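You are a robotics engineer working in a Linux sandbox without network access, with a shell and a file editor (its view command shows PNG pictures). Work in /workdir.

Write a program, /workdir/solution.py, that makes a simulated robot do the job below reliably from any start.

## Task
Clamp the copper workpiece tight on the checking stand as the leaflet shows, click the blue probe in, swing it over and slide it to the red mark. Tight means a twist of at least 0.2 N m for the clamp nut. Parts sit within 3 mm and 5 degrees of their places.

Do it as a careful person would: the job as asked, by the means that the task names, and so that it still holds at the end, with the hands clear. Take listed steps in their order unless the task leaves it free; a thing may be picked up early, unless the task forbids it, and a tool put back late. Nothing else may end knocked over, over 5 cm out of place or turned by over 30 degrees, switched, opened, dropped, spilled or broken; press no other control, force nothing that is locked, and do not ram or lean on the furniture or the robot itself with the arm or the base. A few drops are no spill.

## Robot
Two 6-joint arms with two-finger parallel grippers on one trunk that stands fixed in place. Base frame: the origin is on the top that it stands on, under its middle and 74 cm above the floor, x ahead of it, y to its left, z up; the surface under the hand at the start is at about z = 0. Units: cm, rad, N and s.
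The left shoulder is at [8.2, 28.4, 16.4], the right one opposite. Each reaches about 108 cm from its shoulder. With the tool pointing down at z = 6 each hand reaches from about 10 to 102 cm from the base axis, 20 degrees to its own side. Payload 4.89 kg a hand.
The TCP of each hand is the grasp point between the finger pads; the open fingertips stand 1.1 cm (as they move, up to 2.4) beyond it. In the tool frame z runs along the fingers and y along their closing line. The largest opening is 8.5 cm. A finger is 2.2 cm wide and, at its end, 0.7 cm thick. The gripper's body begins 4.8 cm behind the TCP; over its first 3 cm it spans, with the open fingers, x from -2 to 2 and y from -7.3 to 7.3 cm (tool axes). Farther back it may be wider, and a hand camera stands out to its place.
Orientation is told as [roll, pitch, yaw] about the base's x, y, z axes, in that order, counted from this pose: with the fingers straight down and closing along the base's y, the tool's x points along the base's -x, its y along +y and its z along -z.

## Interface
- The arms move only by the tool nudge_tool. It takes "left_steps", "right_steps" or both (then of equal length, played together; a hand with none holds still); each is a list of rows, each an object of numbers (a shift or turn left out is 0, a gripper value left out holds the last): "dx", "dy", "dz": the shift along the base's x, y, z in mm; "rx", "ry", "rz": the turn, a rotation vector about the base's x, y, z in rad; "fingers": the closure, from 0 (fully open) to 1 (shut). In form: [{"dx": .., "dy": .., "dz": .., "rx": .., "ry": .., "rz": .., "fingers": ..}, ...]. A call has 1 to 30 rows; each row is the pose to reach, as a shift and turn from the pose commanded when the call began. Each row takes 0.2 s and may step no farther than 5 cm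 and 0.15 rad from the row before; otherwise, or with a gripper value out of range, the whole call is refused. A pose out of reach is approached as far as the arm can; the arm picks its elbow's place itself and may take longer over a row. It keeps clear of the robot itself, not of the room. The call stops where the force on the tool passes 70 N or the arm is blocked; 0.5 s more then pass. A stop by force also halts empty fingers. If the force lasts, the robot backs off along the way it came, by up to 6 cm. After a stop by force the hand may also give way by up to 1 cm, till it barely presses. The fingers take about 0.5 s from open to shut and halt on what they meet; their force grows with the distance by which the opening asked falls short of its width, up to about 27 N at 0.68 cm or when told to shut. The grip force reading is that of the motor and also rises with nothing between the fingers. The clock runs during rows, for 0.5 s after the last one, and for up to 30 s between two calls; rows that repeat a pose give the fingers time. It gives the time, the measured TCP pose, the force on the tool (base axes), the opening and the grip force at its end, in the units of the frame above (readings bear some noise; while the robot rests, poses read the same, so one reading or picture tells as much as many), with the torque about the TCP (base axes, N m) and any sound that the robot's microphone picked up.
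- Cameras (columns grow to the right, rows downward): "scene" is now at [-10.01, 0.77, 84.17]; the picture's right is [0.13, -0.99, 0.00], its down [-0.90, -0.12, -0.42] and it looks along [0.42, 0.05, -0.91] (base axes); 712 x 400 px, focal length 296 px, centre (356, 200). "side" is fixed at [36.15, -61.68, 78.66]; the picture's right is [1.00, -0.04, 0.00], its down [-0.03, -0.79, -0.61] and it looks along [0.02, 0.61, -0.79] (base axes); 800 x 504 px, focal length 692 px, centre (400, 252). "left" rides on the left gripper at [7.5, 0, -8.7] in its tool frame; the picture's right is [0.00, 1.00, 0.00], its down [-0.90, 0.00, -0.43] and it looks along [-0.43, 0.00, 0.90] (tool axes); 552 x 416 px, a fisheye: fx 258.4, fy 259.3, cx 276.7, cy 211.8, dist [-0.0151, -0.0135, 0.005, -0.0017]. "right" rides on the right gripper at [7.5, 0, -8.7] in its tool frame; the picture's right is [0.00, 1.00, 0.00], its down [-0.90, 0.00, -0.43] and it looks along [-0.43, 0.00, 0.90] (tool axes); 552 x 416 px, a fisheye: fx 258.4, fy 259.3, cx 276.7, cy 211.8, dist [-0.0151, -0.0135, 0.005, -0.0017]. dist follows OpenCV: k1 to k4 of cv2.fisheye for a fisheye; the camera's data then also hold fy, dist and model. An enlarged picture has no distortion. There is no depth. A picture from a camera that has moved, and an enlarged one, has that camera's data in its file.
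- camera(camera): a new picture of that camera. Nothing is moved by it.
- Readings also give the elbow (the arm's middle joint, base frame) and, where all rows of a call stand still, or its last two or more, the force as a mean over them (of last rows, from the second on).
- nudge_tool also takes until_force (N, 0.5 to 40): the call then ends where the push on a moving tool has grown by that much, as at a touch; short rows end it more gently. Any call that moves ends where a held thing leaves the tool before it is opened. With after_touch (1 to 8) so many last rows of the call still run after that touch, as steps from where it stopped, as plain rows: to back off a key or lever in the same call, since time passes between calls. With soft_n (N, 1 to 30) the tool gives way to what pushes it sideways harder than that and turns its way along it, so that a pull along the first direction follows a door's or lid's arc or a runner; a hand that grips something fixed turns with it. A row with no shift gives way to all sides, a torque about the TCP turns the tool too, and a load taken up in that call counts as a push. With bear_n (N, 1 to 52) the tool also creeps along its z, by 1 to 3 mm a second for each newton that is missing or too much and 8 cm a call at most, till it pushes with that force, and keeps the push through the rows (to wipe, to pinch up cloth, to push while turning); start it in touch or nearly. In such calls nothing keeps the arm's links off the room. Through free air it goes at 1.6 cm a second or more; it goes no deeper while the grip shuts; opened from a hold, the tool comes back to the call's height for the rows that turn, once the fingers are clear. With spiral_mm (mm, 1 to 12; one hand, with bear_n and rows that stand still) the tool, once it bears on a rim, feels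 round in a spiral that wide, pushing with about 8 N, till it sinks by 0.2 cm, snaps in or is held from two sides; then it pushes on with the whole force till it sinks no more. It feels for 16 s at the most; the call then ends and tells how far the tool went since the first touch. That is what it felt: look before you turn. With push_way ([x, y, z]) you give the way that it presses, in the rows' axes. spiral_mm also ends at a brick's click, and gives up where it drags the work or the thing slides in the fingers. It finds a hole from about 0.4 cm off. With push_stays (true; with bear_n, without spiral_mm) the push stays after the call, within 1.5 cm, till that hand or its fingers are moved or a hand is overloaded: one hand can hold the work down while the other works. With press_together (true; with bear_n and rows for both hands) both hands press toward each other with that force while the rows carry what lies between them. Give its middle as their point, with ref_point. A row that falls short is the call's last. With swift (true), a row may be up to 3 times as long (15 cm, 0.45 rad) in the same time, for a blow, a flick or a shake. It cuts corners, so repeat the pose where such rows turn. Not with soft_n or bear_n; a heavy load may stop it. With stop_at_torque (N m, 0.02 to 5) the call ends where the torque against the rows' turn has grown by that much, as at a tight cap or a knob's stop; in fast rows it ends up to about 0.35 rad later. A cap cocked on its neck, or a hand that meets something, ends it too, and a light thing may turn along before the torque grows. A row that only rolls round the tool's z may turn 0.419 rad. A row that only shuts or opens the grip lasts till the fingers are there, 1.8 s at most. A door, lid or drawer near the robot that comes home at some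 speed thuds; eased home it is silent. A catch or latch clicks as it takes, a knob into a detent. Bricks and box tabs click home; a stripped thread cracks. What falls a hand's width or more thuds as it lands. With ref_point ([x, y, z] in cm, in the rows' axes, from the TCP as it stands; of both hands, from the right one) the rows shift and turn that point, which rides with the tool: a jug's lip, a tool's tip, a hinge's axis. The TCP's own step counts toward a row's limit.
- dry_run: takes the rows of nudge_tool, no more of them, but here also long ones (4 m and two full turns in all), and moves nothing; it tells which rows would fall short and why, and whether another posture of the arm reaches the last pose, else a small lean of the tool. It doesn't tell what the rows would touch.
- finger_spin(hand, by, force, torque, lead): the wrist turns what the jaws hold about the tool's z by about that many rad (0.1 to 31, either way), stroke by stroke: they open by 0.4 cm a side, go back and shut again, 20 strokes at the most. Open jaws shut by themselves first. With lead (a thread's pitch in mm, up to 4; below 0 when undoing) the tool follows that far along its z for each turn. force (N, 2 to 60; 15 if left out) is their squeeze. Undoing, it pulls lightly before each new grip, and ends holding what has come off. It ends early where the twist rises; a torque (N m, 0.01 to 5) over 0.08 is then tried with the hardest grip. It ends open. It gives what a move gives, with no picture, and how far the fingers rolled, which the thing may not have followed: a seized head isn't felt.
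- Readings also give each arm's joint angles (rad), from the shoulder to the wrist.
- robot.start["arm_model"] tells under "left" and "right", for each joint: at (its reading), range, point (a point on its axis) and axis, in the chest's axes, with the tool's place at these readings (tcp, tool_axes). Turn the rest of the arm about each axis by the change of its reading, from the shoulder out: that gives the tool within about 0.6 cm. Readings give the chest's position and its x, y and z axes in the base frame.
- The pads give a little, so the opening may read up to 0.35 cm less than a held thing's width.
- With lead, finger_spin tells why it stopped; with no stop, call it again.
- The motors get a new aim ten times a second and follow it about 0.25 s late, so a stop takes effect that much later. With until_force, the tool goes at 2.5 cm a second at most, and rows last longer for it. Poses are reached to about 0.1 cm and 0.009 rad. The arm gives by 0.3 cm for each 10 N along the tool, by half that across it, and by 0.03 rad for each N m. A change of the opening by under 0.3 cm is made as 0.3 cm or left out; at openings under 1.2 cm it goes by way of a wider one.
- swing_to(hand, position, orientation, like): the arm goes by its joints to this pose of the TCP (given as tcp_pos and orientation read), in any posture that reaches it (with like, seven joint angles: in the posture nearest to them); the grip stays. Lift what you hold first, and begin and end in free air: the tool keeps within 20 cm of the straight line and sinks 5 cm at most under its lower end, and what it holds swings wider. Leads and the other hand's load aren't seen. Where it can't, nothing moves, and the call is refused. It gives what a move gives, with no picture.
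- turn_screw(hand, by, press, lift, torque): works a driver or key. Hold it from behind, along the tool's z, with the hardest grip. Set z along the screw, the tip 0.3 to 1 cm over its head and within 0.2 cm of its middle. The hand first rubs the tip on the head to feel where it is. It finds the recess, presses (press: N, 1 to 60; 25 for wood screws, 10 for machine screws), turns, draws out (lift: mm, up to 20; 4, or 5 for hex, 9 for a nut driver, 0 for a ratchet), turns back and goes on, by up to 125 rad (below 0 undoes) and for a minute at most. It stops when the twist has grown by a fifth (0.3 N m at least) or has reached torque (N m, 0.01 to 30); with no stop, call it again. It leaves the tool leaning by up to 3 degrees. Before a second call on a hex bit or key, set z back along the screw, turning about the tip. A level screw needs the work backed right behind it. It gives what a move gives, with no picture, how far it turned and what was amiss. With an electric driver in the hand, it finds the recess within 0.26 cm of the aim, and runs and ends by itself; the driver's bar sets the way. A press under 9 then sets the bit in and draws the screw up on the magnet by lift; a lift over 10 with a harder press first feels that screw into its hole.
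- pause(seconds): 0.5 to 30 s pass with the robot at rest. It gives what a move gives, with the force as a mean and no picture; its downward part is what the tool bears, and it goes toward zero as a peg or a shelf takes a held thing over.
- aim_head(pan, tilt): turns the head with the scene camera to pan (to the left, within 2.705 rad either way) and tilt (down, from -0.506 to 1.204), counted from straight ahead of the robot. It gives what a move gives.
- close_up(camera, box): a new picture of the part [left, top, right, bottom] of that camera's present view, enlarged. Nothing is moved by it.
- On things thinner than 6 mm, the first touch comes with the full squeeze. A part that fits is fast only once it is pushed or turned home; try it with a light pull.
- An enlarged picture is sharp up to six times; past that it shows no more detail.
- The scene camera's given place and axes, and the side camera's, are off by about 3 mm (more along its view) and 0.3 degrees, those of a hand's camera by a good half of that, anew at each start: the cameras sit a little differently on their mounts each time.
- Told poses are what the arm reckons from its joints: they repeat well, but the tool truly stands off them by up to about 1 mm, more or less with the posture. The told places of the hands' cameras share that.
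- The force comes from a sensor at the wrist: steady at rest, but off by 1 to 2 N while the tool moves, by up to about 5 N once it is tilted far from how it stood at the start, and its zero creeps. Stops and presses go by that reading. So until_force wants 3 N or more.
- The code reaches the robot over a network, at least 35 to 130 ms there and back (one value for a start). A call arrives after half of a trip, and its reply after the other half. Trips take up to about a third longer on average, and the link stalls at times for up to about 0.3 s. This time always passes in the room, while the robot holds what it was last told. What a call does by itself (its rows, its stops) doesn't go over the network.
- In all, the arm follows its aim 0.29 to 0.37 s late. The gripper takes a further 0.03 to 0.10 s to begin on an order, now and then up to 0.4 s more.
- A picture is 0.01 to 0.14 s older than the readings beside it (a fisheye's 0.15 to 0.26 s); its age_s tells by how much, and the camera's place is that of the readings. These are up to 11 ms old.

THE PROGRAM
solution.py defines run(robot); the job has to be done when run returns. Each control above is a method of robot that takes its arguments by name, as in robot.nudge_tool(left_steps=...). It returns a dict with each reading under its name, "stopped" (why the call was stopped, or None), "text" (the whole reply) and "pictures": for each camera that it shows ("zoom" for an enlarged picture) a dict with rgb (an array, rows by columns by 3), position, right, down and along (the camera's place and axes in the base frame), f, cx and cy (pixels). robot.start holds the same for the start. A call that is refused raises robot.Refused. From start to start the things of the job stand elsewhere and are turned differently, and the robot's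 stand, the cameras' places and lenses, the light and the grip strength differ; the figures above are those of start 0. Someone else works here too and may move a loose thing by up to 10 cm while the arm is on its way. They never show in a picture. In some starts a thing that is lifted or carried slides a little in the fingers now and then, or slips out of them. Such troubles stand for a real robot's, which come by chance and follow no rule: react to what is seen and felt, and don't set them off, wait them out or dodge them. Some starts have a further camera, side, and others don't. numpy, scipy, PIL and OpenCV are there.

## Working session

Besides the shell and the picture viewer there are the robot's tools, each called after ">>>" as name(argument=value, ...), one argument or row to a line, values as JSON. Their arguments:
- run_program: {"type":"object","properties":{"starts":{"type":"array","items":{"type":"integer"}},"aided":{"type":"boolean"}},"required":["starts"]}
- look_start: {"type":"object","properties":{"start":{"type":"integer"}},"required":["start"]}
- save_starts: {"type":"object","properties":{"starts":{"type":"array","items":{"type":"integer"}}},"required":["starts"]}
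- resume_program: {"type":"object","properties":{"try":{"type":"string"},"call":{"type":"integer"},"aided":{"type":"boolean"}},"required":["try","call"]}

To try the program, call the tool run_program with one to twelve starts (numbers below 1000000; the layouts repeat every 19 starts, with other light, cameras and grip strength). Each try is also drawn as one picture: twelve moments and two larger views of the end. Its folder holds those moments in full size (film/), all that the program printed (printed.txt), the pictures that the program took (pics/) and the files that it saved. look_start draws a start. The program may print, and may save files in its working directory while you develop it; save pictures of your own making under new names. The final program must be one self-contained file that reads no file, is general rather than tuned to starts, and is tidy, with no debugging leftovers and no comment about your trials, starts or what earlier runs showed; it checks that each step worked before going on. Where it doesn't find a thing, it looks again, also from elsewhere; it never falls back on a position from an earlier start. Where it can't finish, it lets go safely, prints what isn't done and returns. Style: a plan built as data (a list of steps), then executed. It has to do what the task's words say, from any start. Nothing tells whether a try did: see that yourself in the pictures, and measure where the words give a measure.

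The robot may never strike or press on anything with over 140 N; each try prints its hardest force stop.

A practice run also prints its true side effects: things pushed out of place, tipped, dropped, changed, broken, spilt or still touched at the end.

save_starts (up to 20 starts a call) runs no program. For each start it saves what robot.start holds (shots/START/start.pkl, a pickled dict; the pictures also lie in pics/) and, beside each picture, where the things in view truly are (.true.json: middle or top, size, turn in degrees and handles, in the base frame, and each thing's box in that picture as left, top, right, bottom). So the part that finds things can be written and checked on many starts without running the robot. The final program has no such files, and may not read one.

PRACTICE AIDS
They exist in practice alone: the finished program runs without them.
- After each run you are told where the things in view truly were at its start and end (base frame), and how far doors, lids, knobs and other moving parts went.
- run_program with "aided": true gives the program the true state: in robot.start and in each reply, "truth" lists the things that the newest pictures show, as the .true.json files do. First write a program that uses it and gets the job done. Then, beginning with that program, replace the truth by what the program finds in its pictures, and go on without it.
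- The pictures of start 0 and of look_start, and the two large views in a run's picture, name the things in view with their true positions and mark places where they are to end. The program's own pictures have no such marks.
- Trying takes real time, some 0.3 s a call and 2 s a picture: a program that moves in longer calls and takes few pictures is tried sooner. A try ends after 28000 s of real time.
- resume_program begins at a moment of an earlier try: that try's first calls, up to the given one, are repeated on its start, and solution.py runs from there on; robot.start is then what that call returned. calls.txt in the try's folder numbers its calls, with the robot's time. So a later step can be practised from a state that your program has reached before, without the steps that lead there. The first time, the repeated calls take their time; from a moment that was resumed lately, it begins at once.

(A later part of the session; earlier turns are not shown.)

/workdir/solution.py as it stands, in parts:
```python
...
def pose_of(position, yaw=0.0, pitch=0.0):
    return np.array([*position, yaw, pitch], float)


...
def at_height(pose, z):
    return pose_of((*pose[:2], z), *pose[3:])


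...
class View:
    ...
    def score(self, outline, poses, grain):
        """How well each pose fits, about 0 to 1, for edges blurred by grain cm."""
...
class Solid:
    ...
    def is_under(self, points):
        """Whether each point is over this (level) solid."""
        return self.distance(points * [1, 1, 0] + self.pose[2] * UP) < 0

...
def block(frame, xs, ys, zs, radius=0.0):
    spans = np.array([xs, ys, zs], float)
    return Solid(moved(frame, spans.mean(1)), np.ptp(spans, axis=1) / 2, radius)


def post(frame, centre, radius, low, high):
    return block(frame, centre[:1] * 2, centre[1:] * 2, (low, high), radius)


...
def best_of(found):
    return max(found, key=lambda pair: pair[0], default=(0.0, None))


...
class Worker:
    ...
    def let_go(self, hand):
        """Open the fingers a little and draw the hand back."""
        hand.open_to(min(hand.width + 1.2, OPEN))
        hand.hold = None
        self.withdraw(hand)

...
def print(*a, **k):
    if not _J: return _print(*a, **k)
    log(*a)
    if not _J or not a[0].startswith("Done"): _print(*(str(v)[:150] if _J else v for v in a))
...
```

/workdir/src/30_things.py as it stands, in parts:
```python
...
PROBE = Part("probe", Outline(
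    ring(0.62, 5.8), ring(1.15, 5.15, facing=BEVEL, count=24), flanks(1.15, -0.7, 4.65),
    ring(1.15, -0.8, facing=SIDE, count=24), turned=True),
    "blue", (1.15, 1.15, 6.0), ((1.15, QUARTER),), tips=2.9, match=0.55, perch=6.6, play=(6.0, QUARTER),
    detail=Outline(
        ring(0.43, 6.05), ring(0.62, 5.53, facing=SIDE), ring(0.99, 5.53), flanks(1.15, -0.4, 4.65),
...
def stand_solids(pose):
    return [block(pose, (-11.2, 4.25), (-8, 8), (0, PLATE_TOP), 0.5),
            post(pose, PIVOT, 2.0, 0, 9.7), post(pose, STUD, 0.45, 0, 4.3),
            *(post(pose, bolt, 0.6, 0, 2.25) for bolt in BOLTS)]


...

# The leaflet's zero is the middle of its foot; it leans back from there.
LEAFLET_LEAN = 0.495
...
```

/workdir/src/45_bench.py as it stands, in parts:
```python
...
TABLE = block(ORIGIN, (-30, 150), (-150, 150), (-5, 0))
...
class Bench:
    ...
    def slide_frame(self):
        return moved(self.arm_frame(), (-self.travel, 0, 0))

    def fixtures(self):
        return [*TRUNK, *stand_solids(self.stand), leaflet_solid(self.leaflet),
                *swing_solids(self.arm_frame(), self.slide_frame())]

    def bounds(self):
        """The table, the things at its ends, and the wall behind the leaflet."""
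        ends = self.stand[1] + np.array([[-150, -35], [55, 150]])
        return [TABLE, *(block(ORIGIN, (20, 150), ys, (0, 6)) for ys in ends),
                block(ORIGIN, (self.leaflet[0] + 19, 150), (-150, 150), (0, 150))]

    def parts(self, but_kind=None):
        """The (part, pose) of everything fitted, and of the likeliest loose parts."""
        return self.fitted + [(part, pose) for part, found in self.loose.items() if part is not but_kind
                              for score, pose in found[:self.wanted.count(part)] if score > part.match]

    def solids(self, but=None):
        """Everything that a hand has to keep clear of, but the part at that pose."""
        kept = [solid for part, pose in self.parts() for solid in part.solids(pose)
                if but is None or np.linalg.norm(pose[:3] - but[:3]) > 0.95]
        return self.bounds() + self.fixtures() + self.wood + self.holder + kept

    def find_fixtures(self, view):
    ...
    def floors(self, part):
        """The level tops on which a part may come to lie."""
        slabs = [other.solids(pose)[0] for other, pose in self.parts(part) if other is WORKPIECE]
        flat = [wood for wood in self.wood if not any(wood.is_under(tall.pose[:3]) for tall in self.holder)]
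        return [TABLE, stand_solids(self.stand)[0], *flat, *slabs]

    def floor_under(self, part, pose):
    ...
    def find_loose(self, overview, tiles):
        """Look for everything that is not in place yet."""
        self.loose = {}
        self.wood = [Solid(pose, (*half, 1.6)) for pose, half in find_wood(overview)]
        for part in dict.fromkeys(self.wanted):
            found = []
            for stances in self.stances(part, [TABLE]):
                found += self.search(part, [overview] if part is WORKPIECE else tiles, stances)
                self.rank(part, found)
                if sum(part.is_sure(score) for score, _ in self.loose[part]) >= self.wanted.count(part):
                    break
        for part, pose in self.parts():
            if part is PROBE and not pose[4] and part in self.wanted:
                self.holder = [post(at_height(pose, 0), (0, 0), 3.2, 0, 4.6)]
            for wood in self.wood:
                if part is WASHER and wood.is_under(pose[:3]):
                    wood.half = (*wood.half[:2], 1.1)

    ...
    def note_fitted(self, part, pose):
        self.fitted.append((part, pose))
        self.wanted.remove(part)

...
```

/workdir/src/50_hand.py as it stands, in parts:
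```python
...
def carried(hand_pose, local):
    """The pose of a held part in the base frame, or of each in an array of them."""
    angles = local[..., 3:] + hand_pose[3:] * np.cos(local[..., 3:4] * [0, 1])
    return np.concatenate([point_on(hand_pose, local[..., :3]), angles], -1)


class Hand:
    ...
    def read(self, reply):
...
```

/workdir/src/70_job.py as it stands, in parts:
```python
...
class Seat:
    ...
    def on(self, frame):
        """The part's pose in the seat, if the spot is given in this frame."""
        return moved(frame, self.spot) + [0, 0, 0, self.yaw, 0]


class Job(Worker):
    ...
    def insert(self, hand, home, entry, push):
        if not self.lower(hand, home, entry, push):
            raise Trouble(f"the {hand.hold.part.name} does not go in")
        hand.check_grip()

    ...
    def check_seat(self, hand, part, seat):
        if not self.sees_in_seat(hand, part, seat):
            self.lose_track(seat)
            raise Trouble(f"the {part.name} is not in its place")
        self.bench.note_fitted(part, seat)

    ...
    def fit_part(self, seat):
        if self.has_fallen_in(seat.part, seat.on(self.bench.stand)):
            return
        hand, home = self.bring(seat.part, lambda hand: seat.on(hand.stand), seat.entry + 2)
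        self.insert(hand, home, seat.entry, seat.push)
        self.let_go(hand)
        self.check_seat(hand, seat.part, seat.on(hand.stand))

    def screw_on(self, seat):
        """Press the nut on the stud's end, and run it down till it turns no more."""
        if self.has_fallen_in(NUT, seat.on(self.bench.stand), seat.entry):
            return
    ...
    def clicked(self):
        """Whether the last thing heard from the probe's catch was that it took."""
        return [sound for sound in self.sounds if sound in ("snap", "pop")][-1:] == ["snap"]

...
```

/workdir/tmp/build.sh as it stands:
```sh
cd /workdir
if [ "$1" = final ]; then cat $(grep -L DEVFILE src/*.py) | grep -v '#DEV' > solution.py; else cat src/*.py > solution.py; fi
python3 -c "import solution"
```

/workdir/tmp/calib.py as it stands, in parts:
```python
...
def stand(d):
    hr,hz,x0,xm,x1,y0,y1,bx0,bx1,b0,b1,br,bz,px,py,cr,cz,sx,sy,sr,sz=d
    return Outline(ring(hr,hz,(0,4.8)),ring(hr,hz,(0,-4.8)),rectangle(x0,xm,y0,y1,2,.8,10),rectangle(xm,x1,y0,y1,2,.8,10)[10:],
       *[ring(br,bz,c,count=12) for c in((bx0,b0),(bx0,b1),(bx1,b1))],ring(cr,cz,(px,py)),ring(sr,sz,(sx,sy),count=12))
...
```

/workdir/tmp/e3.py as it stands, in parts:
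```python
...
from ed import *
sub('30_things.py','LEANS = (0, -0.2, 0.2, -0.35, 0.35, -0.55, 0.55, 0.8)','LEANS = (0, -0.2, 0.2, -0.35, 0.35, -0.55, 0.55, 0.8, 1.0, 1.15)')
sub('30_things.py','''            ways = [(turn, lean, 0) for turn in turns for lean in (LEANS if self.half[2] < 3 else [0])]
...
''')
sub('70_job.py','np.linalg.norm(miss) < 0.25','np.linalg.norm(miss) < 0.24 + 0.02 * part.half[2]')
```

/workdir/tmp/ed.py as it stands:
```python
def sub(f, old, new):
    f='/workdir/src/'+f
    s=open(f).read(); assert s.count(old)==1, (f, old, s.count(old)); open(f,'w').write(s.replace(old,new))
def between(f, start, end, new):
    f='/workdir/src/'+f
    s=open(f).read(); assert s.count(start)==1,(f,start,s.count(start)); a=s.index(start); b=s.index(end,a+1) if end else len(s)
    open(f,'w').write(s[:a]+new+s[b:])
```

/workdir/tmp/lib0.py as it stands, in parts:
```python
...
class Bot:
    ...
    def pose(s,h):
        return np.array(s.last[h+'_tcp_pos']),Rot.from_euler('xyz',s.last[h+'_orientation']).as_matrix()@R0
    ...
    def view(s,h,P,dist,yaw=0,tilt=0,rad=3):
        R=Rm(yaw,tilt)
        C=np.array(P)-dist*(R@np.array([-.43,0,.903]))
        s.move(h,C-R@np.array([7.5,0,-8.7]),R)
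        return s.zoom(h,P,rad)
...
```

```bash
cd /workdir; cp -r src tmp/src_bak_067; python3 - <<'E'
import sys; sys.path.insert(0,'tmp')
from ed import *
sub('45_bench.py','''                self.holder = [post(at_height(pose, 0), (0, 0), 3.2, 0, 4.6)]
''','''                self.holder = [holder_solid(pose_of((*pose[:2], 0), self.stand[3]))]
''')
sub('45_bench.py','''        return self.bounds() + self.fixtures() + self.wood + self.holder + kept
''','''        return self.bounds() + self.fixtures() + self.flat_wood() + self.holder + kept
''')
sub('45_bench.py','''        flat = [wood for wood in self.wood if not any(wood.is_under(tall.pose[:3]) for tall in self.holder)]
        return [TABLE, stand_solids(self.stand)[0], *flat, *slabs]
''','''        return [TABLE, stand_solids(self.stand)[0], *self.flat_wood(), *slabs]
''')
sub('45_bench.py','''    def parts(self, but_kind=None):
''','''    def flat_wood(self):
        """The wooden blocks other than the probe's holder."""
        return [wood for wood in self.wood if not any(wood.is_under(tall.pose[:3]) for tall in self.holder)]

    def parts(self, but_kind=None):
''')
sub('30_things.py','''# The leaflet's zero is the middle of its foot''','''def holder_solid(pose):
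    """The probe's wooden holder, which is set square with the stand."""
    return block(pose, (-1.95, 1.95), (-2.6, 2.6), (0, 4.5))


# The leaflet's zero is the middle of its foot''')
sub('70_job.py','''        self.let_go(hand)
        self.check_seat(hand, PROBE, seat.on(bench.slide_frame()))
''','''        self.let_go(hand)
        if self.clicked():
            bench.note_fitted(PROBE, seat.on(bench.slide_frame()))
        else:
            self.check_seat(hand, PROBE, seat.on(bench.slide_frame()))
''')
E
sh tmp/build.sh final; awk 'length>110' solution.py; wc -l solution.py
```

```text
            return best_of(zip(view.score(outline, carried(hand_pose, trials), grain) - toll * strays, trials))
1895 solution.py
```

```bash
cd /workdir; python3 - <<'E'
import sys; sys.path.insert(0,'tmp')
from ed import *
sub('50_hand.py','''            return best_of(zip(view.score(outline, carried(hand_pose, trials), grain) - toll * strays, trials))
''','''            scores = view.score(outline, carried(hand_pose, trials), grain)
            return best_of(zip(scores - toll * strays, trials))
''')
E
sh tmp/build.sh final; awk 'length>110' solution.py; wc -l solution.py; grep -nE '\b(log|note|truth|dev_start)\(|DEV|open\(' solution.py; python3 - <<'E'
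import ast,re
src=open('/workdir/solution.py').read()
t=ast.parse(src)
defs=set()
for n in ast.walk(t):
    if isinstance(n,(ast.FunctionDef,ast.ClassDef)): defs.add(n.name)
for n in t.body:
    if isinstance(n,ast.Assign):
        for x in ast.walk(n.targets[0]):
            if isinstance(x,ast.Name): defs.add(x.id)
for d in sorted(defs):
    if len(re.findall(r'\b'+d+r'\b',src))<2: print('unused',d)
# unused locals
for f in ast.walk(t):
    if isinstance(f,ast.FunctionDef):
        st={x.id for x in ast.walk(f) if isinstance(x,ast.Name) and isinstance(x.ctx,ast.Store)}
        ld={x.id for x in ast.walk(f) if isinstance(x,ast.Name) and isinstance(x.ctx,ast.Load)}
        for v in st-ld-{'_'}: print('unused local',f.name,v)
E
md5sum solution.py; cp solution.py tmp/final_A.py
```

```text
1896 solution.py
9a25b820b871a0cdab77a8587e1ff56f  solution.py
```

>>> run_program(
  starts=[608,609,610,611,612,613,614,615,616,617,618,619],
)

```text
start 608: the program ran to its end; ended at 853 s after 396 calls; force stops 0; side effects: none; picture: runs/068_start608/film.png
truly, at the start (base frame, cm): locating pin middle [25.7, 2.0, 1.5], turned 126.0 degrees; locating pin middle [15.8, -13.4, 1.5], turned -63.0 degrees; copper test workpiece middle [22.8, -8.9, 0.8], turned -103.0 degrees; clamp washer middle [44.5, 10.5, 2.1], turned -90.0 degrees; clamp nut middle [24.5, 27.4, 0.8], turned -8.0 degrees; gauging probe middle [27.0, -23.0, 6.6], turned -90.0 degrees; probe leaflet middle [57.9, -9.2, 13.3], turned -90.0 degrees; swing arm middle [42.3, -15.3, 8.0], turned to 80.0 degrees (shut 0.0, open 80.0); probe slide middle [40.9, -16.8, 7.9], slid to 0.0 (shut 0.0, open 4.2); notebook middle [60.0, 35.0, 0.7], turned -84.0 degrees
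truly, at the end (base frame, cm): locating pin middle [33.0, -10.3, 2.1], turned 125.0 degrees; locating pin middle [33.0, -0.7, 2.1], turned 14.0 degrees; copper test workpiece middle [33.0, -5.5, 2.8], turned -90.0 degrees; clamp washer middle [33.0, -3.9, 3.4], turned -172.0 degrees; clamp nut middle [33.0, -3.9, 4.3], turned -169.0 degrees; gauging probe middle [33.0, -7.7, 9.8], turned -171.0 degrees; probe leaflet middle [57.9, -9.2, 13.3], turned -90.0 degrees; swing arm middle [37.6, -10.1, 8.0], turned to 0.1 degrees (shut 0.0, open 80.0); probe slide middle [33.0, -9.1, 7.9], slid to 2.83 (shut 0.0, open 4.2)
truly, parts that move: swing arm turns from 0 (shut) to 80 (open) degrees: 80 at the start, -0 to 80 on the way, 0.1 at the end; probe slide slides from 0 (shut) to 42 (open) mm: 0 at the start, 0 to 28.3 on the way, 28.3 at the end
Done: find the checking stand.
Done: put in the first pin.
Done: put in the second pin.
Done: lay the workpiece on the pins.
Done: put the washer on the stud.
Done: screw the nut on.
Done: tighten the nut.
Done: put the probe in its socket.
Done: see that the probe has clicked in.
Done: swing the probe over.
Done: slide the probe to the red mark.
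Done: see that the probe is still in.
Done: clear the hands.
The job is done.

start 609: the program ran to its end; ended at 789 s after 368 calls; force stops 0; side effects: none; picture: runs/068_start609/film.png
truly, at the start (base frame, cm): locating pin middle [15.1, -9.7, 1.5], turned 178.0 degrees; locating pin middle [22.9, -2.1, 1.5], turned -150.0 degrees; copper test workpiece middle [17.3, 6.2, 0.8], turned -111.0 degrees; clamp washer middle [44.5, 5.5, 2.1], turned -90.0 degrees; clamp nut middle [36.4, 17.6, 0.8], turned -95.0 degrees; gauging probe middle [27.0, -28.0, 6.6], turned -90.0 degrees; probe leaflet middle [60.6, -5.5, 13.3], turned -88.0 degrees; swing arm middle [42.3, -20.3, 8.0], turned to 80.0 degrees (shut 0.0, open 80.0); probe slide middle [40.9, -21.8, 7.9], slid to 0.0 (shut 0.0, open 4.2); notebook middle [60.0, 30.0, 0.7], turned -84.0 degrees
truly, at the end (base frame, cm): locating pin middle [33.0, -5.7, 2.1], turned -101.0 degrees; locating pin middle [33.0, -15.3, 2.1], turned -151.0 degrees; copper test workpiece middle [33.0, -10.4, 2.8], turned -90.0 degrees; clamp washer middle [33.0, -8.9, 3.4], turned -138.0 degrees; clamp nut middle [33.0, -8.9, 4.3], turned 109.0 degrees; gauging probe middle [33.0, -12.8, 9.8], turned -169.0 degrees; swing arm middle [37.6, -15.1, 8.0], turned to 0.3 degrees (shut 0.0, open 80.0); probe slide middle [33.0, -14.1, 7.9], slid to 2.83 (shut 0.0, open 4.2); probe leaflet middle [60.6, -5.5, 13.3], turned -88.0 degrees
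truly, parts that move: swing arm turns from 0 (shut) to 80 (open) degrees: 80 at the start, -0 to 80 on the way, 0.3 at the end; probe slide slides from 0 (shut) to 42 (open) mm: 0 at the start, 0 to 28.3 on the way, 28.3 at the end
Done: find the checking stand.
Done: put in the first pin.
Done: put in the second pin.
Done: lay the workpiece on the pins.
Done: put the washer on the stud.
Done: screw the nut on.
Done: tighten the nut.
Done: put the probe in its socket.
Done: see that the probe has clicked in.
Done: swing the probe over.
Done: slide the probe to the red mark.
Done: see that the probe is still in.
Done: clear the hands.
The job is done.

start 610: the program ran to its end; ended at 810 s after 383 calls; force stops 0; side effects: none; picture: runs/068_start610/film.png
truly, at the start (base frame, cm): locating pin middle [20.2, -3.2, 1.5], turned 68.0 degrees; locating pin middle [29.3, -16.7, 1.5], turned 95.0 degrees; copper test workpiece middle [18.5, 14.2, 0.8], turned -24.0 degrees; clamp washer middle [44.5, 10.5, 2.1], turned -90.0 degrees; clamp nut middle [48.1, 20.5, 0.8], turned -152.0 degrees; gauging probe middle [27.0, -23.0, 6.6], turned -90.0 degrees; swing arm middle [42.3, -15.3, 8.0], turned to 80.0 degrees (shut 0.0, open 80.0); probe slide middle [40.9, -16.8, 7.9], slid to 0.0 (shut 0.0, open 4.2); probe leaflet middle [57.9, -11.9, 13.3], turned -88.0 degrees; notebook middle [60.0, 35.0, 0.7], turned -84.0 degrees
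truly, at the end (base frame, cm): locating pin middle [33.0, -10.3, 2.1], turned 66.0 degrees; locating pin middle [33.0, -0.7, 2.1], turned 142.0 degrees; copper test workpiece middle [33.0, -5.4, 2.8], turned -90.0 degrees; clamp washer middle [33.0, -3.9, 3.4], turned -149.0 degrees; clamp nut middle [33.0, -3.9, 4.3], turned 56.0 degrees; gauging probe middle [33.0, -7.7, 9.8], turned -170.0 degrees; probe leaflet middle [57.9, -11.9, 13.3], turned -88.0 degrees; swing arm middle [37.6, -10.1, 8.0], turned to 0.1 degrees (shut 0.0, open 80.0); probe slide middle [33.0, -9.1, 7.9], slid to 2.82 (shut 0.0, open 4.2)
truly, parts that move: swing arm turns from 0 (shut) to 80 (open) degrees: 80 at the start, -0 to 80 on the way, 0.1 at the end; probe slide slides from 0 (shut) to 42 (open) mm: 0 at the start, 0 to 28.2 on the way, 28.2 at the end
Done: find the checking stand.
Done: put in the first pin.
Done: put in the second pin.
Done: lay the workpiece on the pins.
Done: put the washer on the stud.
Done: screw the nut on.
Done: tighten the nut.
Done: put the probe in its socket.
Done: see that the probe has clicked in.
Done: swing the probe over.
Done: slide the probe to the red mark.
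Done: see that the probe is still in.
Done: clear the hands.
The job is done.

start 611: the program ran to its end; ended at 741 s after 351 calls; force stops 0; side effects: none; picture: runs/068_start611/film.png
truly, at the start (base frame, cm): locating pin middle [35.7, 9.6, 1.5], turned -165.0 degrees; locating pin middle [20.5, -13.6, 1.5], turned -37.0 degrees; copper test workpiece middle [33.5, 27.7, 0.8], turned -6.0 degrees; clamp washer middle [44.5, 10.5, 2.1], turned -90.0 degrees; clamp nut middle [23.7, 3.5, 0.8], turned -105.0 degrees; gauging probe middle [27.0, -23.0, 6.6], turned -90.0 degrees; probe leaflet middle [59.5, -5.9, 13.3], turned -91.0 degrees; swing arm middle [42.3, -15.3, 8.0], turned to 80.0 degrees (shut 0.0, open 80.0); probe slide middle [40.9, -16.8, 7.9], slid to 0.0 (shut 0.0, open 4.2); notebook middle [60.0, 35.0, 0.7], turned -84.0 degrees
truly, at the end (base frame, cm): locating pin middle [33.0, -10.3, 2.1], turned -166.0 degrees; locating pin middle [33.0, -0.7, 2.1], turned 47.0 degrees; copper test workpiece middle [33.0, -5.4, 2.8], turned -90.0 degrees; clamp washer middle [33.0, -3.9, 3.4], turned -149.0 degrees; clamp nut middle [33.0, -3.9, 4.3], turned 105.0 degrees; gauging probe middle [32.9, -7.7, 9.8], turned -170.0 degrees; swing arm middle [37.6, -10.1, 8.0], turned to 0.1 degrees (shut 0.0, open 80.0); probe leaflet middle [59.5, -5.9, 13.3], turned -91.0 degrees; probe slide middle [32.9, -9.1, 7.9], slid to 2.86 (shut 0.0, open 4.2)
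truly, parts that move: swing arm turns from 0 (shut) to 80 (open) degrees: 80 at the start, -0 to 80 on the way, 0.1 at the end; probe slide slides from 0 (shut) to 42 (open) mm: 0 at the start, 0 to 28.6 on the way, 28.6 at the end
Done: find the checking stand.
Done: put in the first pin.
Done: put in the second pin.
Done: lay the workpiece on the pins.
Done: put the washer on the stud.
Done: screw the nut on.
Done: tighten the nut.
Done: put the probe in its socket.
Done: see that the probe has clicked in.
Done: swing the probe over.
Done: slide the probe to the red mark.
Done: see that the probe is still in.
Done: clear the hands.
The job is done.

start 612: the program ran to its end; ended at 865 s after 361 calls; force stops 0; side effects: none; picture: runs/068_start612/film.png
truly, at the start (base frame, cm): locating pin middle [26.1, -9.7, 1.5], turned 64.0 degrees; locating pin middle [41.1, 7.8, 1.5], turned -87.0 degrees; copper test workpiece middle [12.3, 8.2, 0.8], turned 45.0 degrees; clamp washer middle [44.5, 10.5, 2.1], turned -90.0 degrees; clamp nut middle [21.0, 1.5, 0.8], turned 89.0 degrees; gauging probe middle [27.0, -23.0, 6.6], turned -90.0 degrees; probe leaflet middle [60.4, -14.8, 13.3], turned -96.0 degrees; swing arm middle [42.3, -15.3, 8.0], turned to 80.0 degrees (shut 0.0, open 80.0); probe slide middle [40.9, -16.8, 7.9], slid to 0.0 (shut 0.0, open 4.2); notebook middle [60.0, 35.0, 0.7], turned -84.0 degrees
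truly, at the end (base frame, cm): locating pin middle [33.0, -10.3, 2.1], turned 64.0 degrees; locating pin middle [33.0, -0.7, 2.1], turned -178.0 degrees; copper test workpiece middle [33.0, -5.4, 2.8], turned -90.0 degrees; clamp washer middle [33.0, -3.9, 3.4], turned -150.0 degrees; clamp nut middle [33.0, -3.9, 4.3], turned -63.0 degrees; gauging probe middle [33.0, -7.7, 9.8], turned -170.0 degrees; probe leaflet middle [60.4, -14.8, 13.3], turned -96.0 degrees; swing arm middle [37.6, -10.1, 8.0], turned to 0.1 degrees (shut 0.0, open 80.0); probe slide middle [33.0, -9.1, 7.9], slid to 2.83 (shut 0.0, open 4.2)
truly, parts that move: swing arm turns from 0 (shut) to 80 (open) degrees: 80 at the start, -0 to 80 on the way, 0.1 at the end; probe slide slides from 0 (shut) to 42 (open) mm: 0 at the start, 0 to 28.3 on the way, 28.3 at the end
Done: find the checking stand.
Done: put in the first pin.
Done: put in the second pin.
Done: lay the workpiece on the pins.
Done: put the washer on the stud.
Done: screw the nut on.
Done: tighten the nut.
Done: put the probe in its socket.
Done: see that the probe has clicked in.
Done: swing the probe over.
Done: slide the probe to the red mark.
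Done: see that the probe is still in.
Done: clear the hands.
The job is done.

start 613: the program ran to its end; ended at 832 s after 407 calls; force stops 0; side effects: none; picture: runs/068_start613/film.png
truly, at the start (base frame, cm): locating pin middle [36.0, 34.3, 1.5], turned 78.0 degrees; locating pin middle [27.8, 26.8, 1.5], turned -104.0 degrees; copper test workpiece middle [17.7, 6.1, 0.8], turned -111.0 degrees; clamp washer middle [39.5, 15.5, 2.1], turned -90.0 degrees; clamp nut middle [47.2, 17.9, 0.8], turned 7.0 degrees; gauging probe middle [22.0, -18.0, 6.6], turned -90.0 degrees; probe leaflet middle [52.8, -12.8, 13.3], turned -96.0 degrees; swing arm middle [37.3, -10.3, 8.0], turned to 80.0 degrees (shut 0.0, open 80.0); probe slide middle [35.9, -11.8, 7.9], slid to 0.0 (shut 0.0, open 4.2); notebook middle [55.0, 40.0, 0.7], turned -84.0 degrees
truly, at the end (base frame, cm): locating pin middle [28.0, -5.3, 2.1], turned 79.0 degrees; locating pin middle [28.0, 4.3, 2.1], turned -172.0 degrees; copper test workpiece middle [28.0, -0.4, 2.8], turned -90.0 degrees; clamp washer middle [28.0, 1.1, 3.4], turned -149.0 degrees; clamp nut middle [28.0, 1.1, 4.3], turned -153.0 degrees; gauging probe middle [28.0, -2.7, 9.8], turned -170.0 degrees; probe leaflet middle [52.8, -12.8, 13.3], turned -96.0 degrees; swing arm middle [32.6, -5.1, 8.0], turned to 0.1 degrees (shut 0.0, open 80.0)
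truly, parts that move: swing arm turns from 0 (shut) to 80 (open) degrees: 80 at the start, -0 to 80 on the way, 0.1 at the end; probe slide slides from 0 (shut) to 42 (open) mm: 0 at the start, 0 to 27.5 on the way, 27.5 at the end
Done: find the checking stand.
Done: put in the first pin.
Done: put in the second pin.
Setback while trying to lay the workpiece on the pins: the workpiece has slipped in the fingers.
Done: lay the workpiece on the pins.
Done: put the washer on the stud.
Done: screw the nut on.
Done: tighten the nut.
Done: put the probe in its socket.
Done: see that the probe has clicked in.
Done: swing the probe over.
Done: slide the probe to the red mark.
Done: see that the probe is still in.
Done: clear the hands.
The job is done.

start 614: the program ran to its end; ended at 936 s after 446 calls; force stops 0; side effects: none; picture: runs/068_start614/film.png
truly, at the start (base frame, cm): locating pin middle [41.4, 12.3, 1.5], turned -6.0 degrees; locating pin middle [22.0, -12.5, 0.5], turned -117.0 degrees; copper test workpiece middle [26.2, 23.1, 0.8], turned -79.0 degrees; clamp washer middle [39.5, 5.5, 2.1], turned -90.0 degrees; clamp nut middle [32.3, 3.1, 0.8], turned 31.0 degrees; gauging probe middle [22.0, -28.0, 6.6], turned -90.0 degrees; probe leaflet middle [55.5, -13.2, 13.3], turned -90.0 degrees; swing arm middle [37.3, -20.3, 8.0], turned to 80.0 degrees (shut 0.0, open 80.0); probe slide middle [35.9, -21.8, 7.9], slid to 0.0 (shut 0.0, open 4.2); notebook middle [55.0, 30.0, 0.7], turned -84.0 degrees
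truly, at the end (base frame, cm): locating pin middle [28.0, -15.3, 2.1], turned -7.0 degrees; locating pin middle [28.0, -5.7, 2.1], turned -112.0 degrees; copper test workpiece middle [27.9, -10.5, 2.8], turned -90.0 degrees; clamp washer middle [28.0, -8.8, 3.4], turned -138.0 degrees; clamp nut middle [28.0, -8.9, 4.3], turned -133.0 degrees; gauging probe middle [28.0, -12.7, 9.8], turned -170.0 degrees; probe leaflet middle [55.5, -13.2, 13.3], turned -90.0 degrees; swing arm middle [32.6, -15.1, 8.0], turned to 0.1 degrees (shut 0.0, open 80.0); probe slide middle [28.0, -14.1, 7.9], slid to 2.81 (shut 0.0, open 4.2); notebook middle [55.0, 30.0, 0.7], turned -84.0 degrees
truly, parts that move: swing arm turns from 0 (shut) to 80 (open) degrees: 80 at the start, -0 to 80 on the way, 0.1 at the end; probe slide slides from 0 (shut) to 42 (open) mm: 0 at the start, 0 to 28.1 on the way, 28.1 at the end
Done: find the checking stand.
Done: put in the first pin.
Setback while trying to put in the second pin: the right hand was stopped on its way: stopped in row 8 (right hand): the held thing left the tool; the commanded pose is now the measured one.
Done: put in the second pin.
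Done: lay the workpiece on the pins.
Done: put the washer on the stud.
Done: screw the nut on.
Done: tighten the nut.
Done: put the probe in its socket.
Done: see that the probe has clicked in.
Done: swing the probe over.
Done: slide the probe to the red mark.
Done: see that the probe is still in.
Done: clear the hands.
The job is done.

start 615: the program ran to its end; ended at 1402 s after 761 calls; force stops 0; side effects: none; picture: runs/068_start615/film.png
truly, at the start (base frame, cm): locating pin middle [25.8, 21.8, 1.5], turned -112.0 degrees; locating pin middle [44.2, 16.4, 1.5], turned 36.0 degrees; copper test workpiece middle [19.9, -13.2, 0.8], turned -49.0 degrees; clamp washer middle [44.5, 10.5, 2.1], turned -90.0 degrees; clamp nut middle [10.0, -1.2, 0.8], turned 76.0 degrees; gauging probe middle [27.0, -23.0, 6.6], turned -90.0 degrees; swing arm middle [42.3, -15.3, 8.0], turned to 80.0 degrees (shut 0.0, open 80.0); probe slide middle [40.9, -16.8, 7.9], slid to 0.0 (shut 0.0, open 4.2); probe leaflet middle [58.2, 1.3, 13.3], turned -91.0 degrees; notebook middle [60.0, 35.0, 0.7], turned -84.0 degrees
truly, at the end (base frame, cm): locating pin middle [33.0, -0.7, 2.1], turned -179.0 degrees; locating pin middle [33.0, -10.3, 2.1], turned 35.0 degrees; copper test workpiece middle [32.9, -5.5, 2.8], turned -90.0 degrees; clamp washer middle [33.0, -3.9, 3.4], turned -172.0 degrees; clamp nut middle [33.0, -3.9, 4.3], turned 43.0 degrees; gauging probe middle [33.0, -7.7, 9.8], turned -170.0 degrees; swing arm middle [37.6, -10.1, 8.0], turned to 0.1 degrees (shut 0.0, open 80.0); probe slide middle [33.0, -9.1, 7.9], slid to 2.84 (shut 0.0, open 4.2); probe leaflet middle [58.2, 1.3, 13.3], turned -91.0 degrees
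truly, parts that move: swing arm turns from 0 (shut) to 80 (open) degrees: 80 at the start, -0 to 80 on the way, 0.1 at the end; probe slide slides from 0 (shut) to 42 (open) mm: 0 at the start, 0 to 28.4 on the way, 28.4 at the end
Done: find the checking stand.
Done: put in the first pin.
Done: put in the second pin.
Setback while trying to lay the workpiece on the pins: the fingers did not get round the workpiece.
Setback while trying to lay the workpiece on the pins: the workpiece is nowhere to be seen.
Done: lay the workpiece on the pins.
Done: put the washer on the stud.
Done: screw the nut on.
Done: tighten the nut.
Done: put the probe in its socket.
Done: see that the probe has clicked in.
Done: swing the probe over.
Done: slide the probe to the red mark.
Done: see that the probe is still in.
Done: clear the hands.
The job is done.

start 616: the program ran to its end; ended at 732 s after 351 calls; force stops 0; side effects: none; picture: runs/068_start616/film.png
truly, at the start (base frame, cm): locating pin middle [56.7, 18.7, 1.5], turned -136.0 degrees; locating pin middle [37.2, -22.4, 1.5], turned -1.0 degrees; copper test workpiece middle [15.7, 2.0, 0.8], turned -165.0 degrees; clamp washer middle [44.5, 5.5, 2.1], turned -90.0 degrees; clamp nut middle [26.2, -4.7, 0.8], turned 55.0 degrees; gauging probe middle [27.0, -28.0, 6.6], turned -90.0 degrees; probe leaflet middle [60.7, -8.4, 13.3], turned -93.0 degrees; swing arm middle [42.3, -20.3, 8.0], turned to 80.0 degrees (shut 0.0, open 80.0); probe slide middle [40.9, -21.8, 7.9], slid to 0.0 (shut 0.0, open 4.2); notebook middle [60.0, 30.0, 0.7], turned -84.0 degrees
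truly, at the end (base frame, cm): locating pin middle [33.0, -5.7, 2.1], turned -169.0 degrees; locating pin middle [33.0, -15.3, 2.1], turned -2.0 degrees; copper test workpiece middle [33.0, -10.4, 2.8], turned -90.0 degrees; clamp washer middle [33.0, -8.9, 3.4], turned -139.0 degrees; clamp nut middle [33.0, -8.9, 4.3], turned -124.0 degrees; gauging probe middle [32.9, -12.7, 9.8], turned 179.0 degrees; swing arm middle [37.6, -15.1, 8.0], turned to 0.1 degrees (shut 0.0, open 80.0); probe slide middle [32.9, -14.1, 7.9], slid to 2.87 (shut 0.0, open 4.2); probe leaflet middle [60.7, -8.4, 13.3], turned -93.0 degrees
truly, parts that move: swing arm turns from 0 (shut) to 80 (open) degrees: 80 at the start, -0 to 80 on the way, 0.1 at the end; probe slide slides from 0 (shut) to 42 (open) mm: 0 at the start, 0 to 28.7 on the way, 28.7 at the end
Done: find the checking stand.
Done: put in the first pin.
Done: put in the second pin.
Done: lay the workpiece on the pins.
Done: put the washer on the stud.
Done: screw the nut on.
Done: tighten the nut.
Done: put the probe in its socket.
Done: see that the probe has clicked in.
Done: swing the probe over.
Done: slide the probe to the red mark.
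Done: see that the probe is still in.
Done: clear the hands.
The job is done.

start 617: the program ran to its end; ended at 737 s after 358 calls; force stops 0; side effects: none; picture: runs/068_start617/film.png
truly, at the start (base frame, cm): locating pin middle [29.5, -20.8, 1.5], turned -46.0 degrees; locating pin middle [23.1, -6.2, 1.5], turned 158.0 degrees; copper test workpiece middle [26.1, 17.3, 0.8], turned -26.0 degrees; clamp washer middle [44.5, 5.5, 2.1], turned -90.0 degrees; clamp nut middle [34.4, 1.0, 0.8], turned 109.0 degrees; gauging probe middle [27.0, -28.0, 6.6], turned -90.0 degrees; swing arm middle [42.3, -20.3, 8.0], turned to 80.0 degrees (shut 0.0, open 80.0); probe slide middle [40.9, -21.8, 7.9], slid to 0.0 (shut 0.0, open 4.2); probe leaflet middle [59.6, -2.6, 13.3], turned -97.0 degrees; notebook middle [60.0, 30.0, 0.7], turned -84.0 degrees
truly, at the end (base frame, cm): locating pin middle [33.0, -5.7, 2.1], turned 114.0 degrees; locating pin middle [33.0, -15.3, 2.1], turned 158.0 degrees; copper test workpiece middle [33.0, -10.5, 2.8], turned -90.0 degrees; clamp washer middle [32.9, -8.9, 3.4], turned -137.0 degrees; clamp nut middle [33.0, -8.9, 4.3], turned -48.0 degrees; gauging probe middle [33.0, -12.7, 9.8], turned -170.0 degrees; swing arm middle [37.6, -15.1, 8.0], turned to 0.1 degrees (shut 0.0, open 80.0); probe slide middle [33.0, -14.1, 7.9], slid to 2.81 (shut 0.0, open 4.2); probe leaflet middle [59.6, -2.6, 13.3], turned -97.0 degrees
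truly, parts that move: swing arm turns from 0 (shut) to 80 (open) degrees: 80 at the start, -0 to 80 on the way, 0.1 at the end; probe slide slides from 0 (shut) to 42 (open) mm: 0 at the start, 0 to 28.1 on the way, 28.1 at the end
Done: find the checking stand.
Done: put in the first pin.
Done: put in the second pin.
Done: lay the workpiece on the pins.
Done: put the washer on the stud.
Done: screw the nut on.
Done: tighten the nut.
Done: put the probe in its socket.
Done: see that the probe has clicked in.
Done: swing the probe over.
Done: slide the probe to the red mark.
Done: see that the probe is still in.
Done: clear the hands.
The job is done.

start 618: the program ran to its end; ended at 750 s after 353 calls; force stops 0; side effects: none; picture: runs/068_start618/film.png
truly, at the start (base frame, cm): locating pin middle [16.8, -8.7, 1.5], turned 10.0 degrees; locating pin middle [22.1, 11.3, 1.5], turned 126.0 degrees; copper test workpiece middle [24.7, -10.0, 0.8], turned 78.0 degrees; clamp washer middle [44.5, 10.5, 2.1], turned -90.0 degrees; clamp nut middle [44.3, 5.4, 0.8], turned -70.0 degrees; gauging probe middle [27.0, -23.0, 6.6], turned -90.0 degrees; probe leaflet middle [59.2, -17.6, 13.3], turned -91.0 degrees; probe slide middle [40.9, -16.8, 7.9], slid to 0.0 (shut 0.0, open 4.2); swing arm middle [42.3, -15.3, 8.0], turned to 80.0 degrees (shut 0.0, open 80.0); notebook middle [60.0, 35.0, 0.7], turned -84.0 degrees; scrap tray middle [36.0, -45.8, 1.5], turned -90.0 degrees; clogged element middle [41.0, -57.0, 2.8], turned -90.0 degrees
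truly, at the end (base frame, cm): locating pin middle [33.0, -0.7, 2.1], turned 79.0 degrees; locating pin middle [33.0, -10.3, 2.1], turned 124.0 degrees; copper test workpiece middle [32.9, -5.5, 2.8], turned -90.0 degrees; clamp washer middle [33.0, -3.8, 3.4], turned -172.0 degrees; clamp nut middle [33.0, -3.9, 4.3], turned 110.0 degrees; gauging probe middle [32.9, -7.7, 9.8], turned -170.0 degrees; probe leaflet middle [59.2, -17.6, 13.3], turned -91.0 degrees; swing arm middle [37.6, -10.1, 8.0], turned to 0.1 degrees (shut 0.0, open 80.0); probe slide middle [33.0, -9.1, 7.9], slid to 2.85 (shut 0.0, open 4.2)
truly, parts that move: probe slide slides from 0 (shut) to 42 (open) mm: 0 at the start, 0 to 28.5 on the way, 28.5 at the end; swing arm turns from 0 (shut) to 80 (open) degrees: 80 at the start, -0 to 80 on the way, 0.1 at the end
Done: find the checking stand.
Done: put in the first pin.
Done: put in the second pin.
Done: lay the workpiece on the pins.
Done: put the washer on the stud.
Done: screw the nut on.
Done: tighten the nut.
Done: put the probe in its socket.
Done: see that the probe has clicked in.
Done: swing the probe over.
Done: slide the probe to the red mark.
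Done: see that the probe is still in.
Done: clear the hands.
The job is done.

start 619: the program ran to its end; ended at 842 s after 390 calls; force stops 0; side effects: none; picture: runs/068_start619/film.png
truly, at the start (base frame, cm): locating pin middle [25.0, 12.6, 1.5], turned -58.0 degrees; locating pin middle [34.3, 6.6, 1.5], turned -180.0 degrees; copper test workpiece middle [21.4, 24.6, 0.8], turned -65.0 degrees; clamp washer middle [44.5, 10.5, 2.1], turned -90.0 degrees; clamp nut middle [30.5, 7.4, 0.8], turned -81.0 degrees; gauging probe middle [27.0, -23.0, 6.6], turned -90.0 degrees; probe leaflet middle [61.0, -12.6, 13.3], turned -86.0 degrees; swing arm middle [42.3, -15.3, 8.0], turned to 80.0 degrees (shut 0.0, open 80.0); probe slide middle [40.9, -16.8, 7.9], slid to 0.0 (shut 0.0, open 4.2); notebook middle [60.0, 35.0, 0.7], turned -84.0 degrees
truly, at the end (base frame, cm): locating pin middle [33.0, -10.3, 2.1], turned -59.0 degrees; locating pin middle [33.0, -0.7, 2.1], turned 111.0 degrees; copper test workpiece middle [33.0, -5.5, 2.8], turned -90.0 degrees; clamp washer middle [33.0, -3.9, 3.4], turned -172.0 degrees; clamp nut middle [33.0, -3.9, 4.3], turned 121.0 degrees; gauging probe middle [32.9, -7.7, 9.8], turned -169.0 degrees; probe leaflet middle [61.0, -12.6, 13.3], turned -86.0 degrees; swing arm middle [37.6, -10.1, 8.0], turned to 0.1 degrees (shut 0.0, open 80.0); probe slide middle [32.9, -9.1, 7.9], slid to 2.85 (shut 0.0, open 4.2)
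truly, parts that move: swing arm turns from 0 (shut) to 80 (open) degrees: 80 at the start, -0 to 80 on the way, 0.1 at the end; probe slide slides from 0 (shut) to 42 (open) mm: 0 at the start, 0 to 28.5 on the way, 28.5 at the end
Done: find the checking stand.
Done: put in the first pin.
Done: put in the second pin.
Done: lay the workpiece on the pins.
Done: put the washer on the stud.
Done: screw the nut on.
Done: tighten the nut.
Done: put the probe in its socket.
Done: see that the probe has clicked in.
Done: swing the probe over.
Done: slide the probe to the red mark.
Done: see that the probe is still in.
Done: clear the hands.
The job is done.
```

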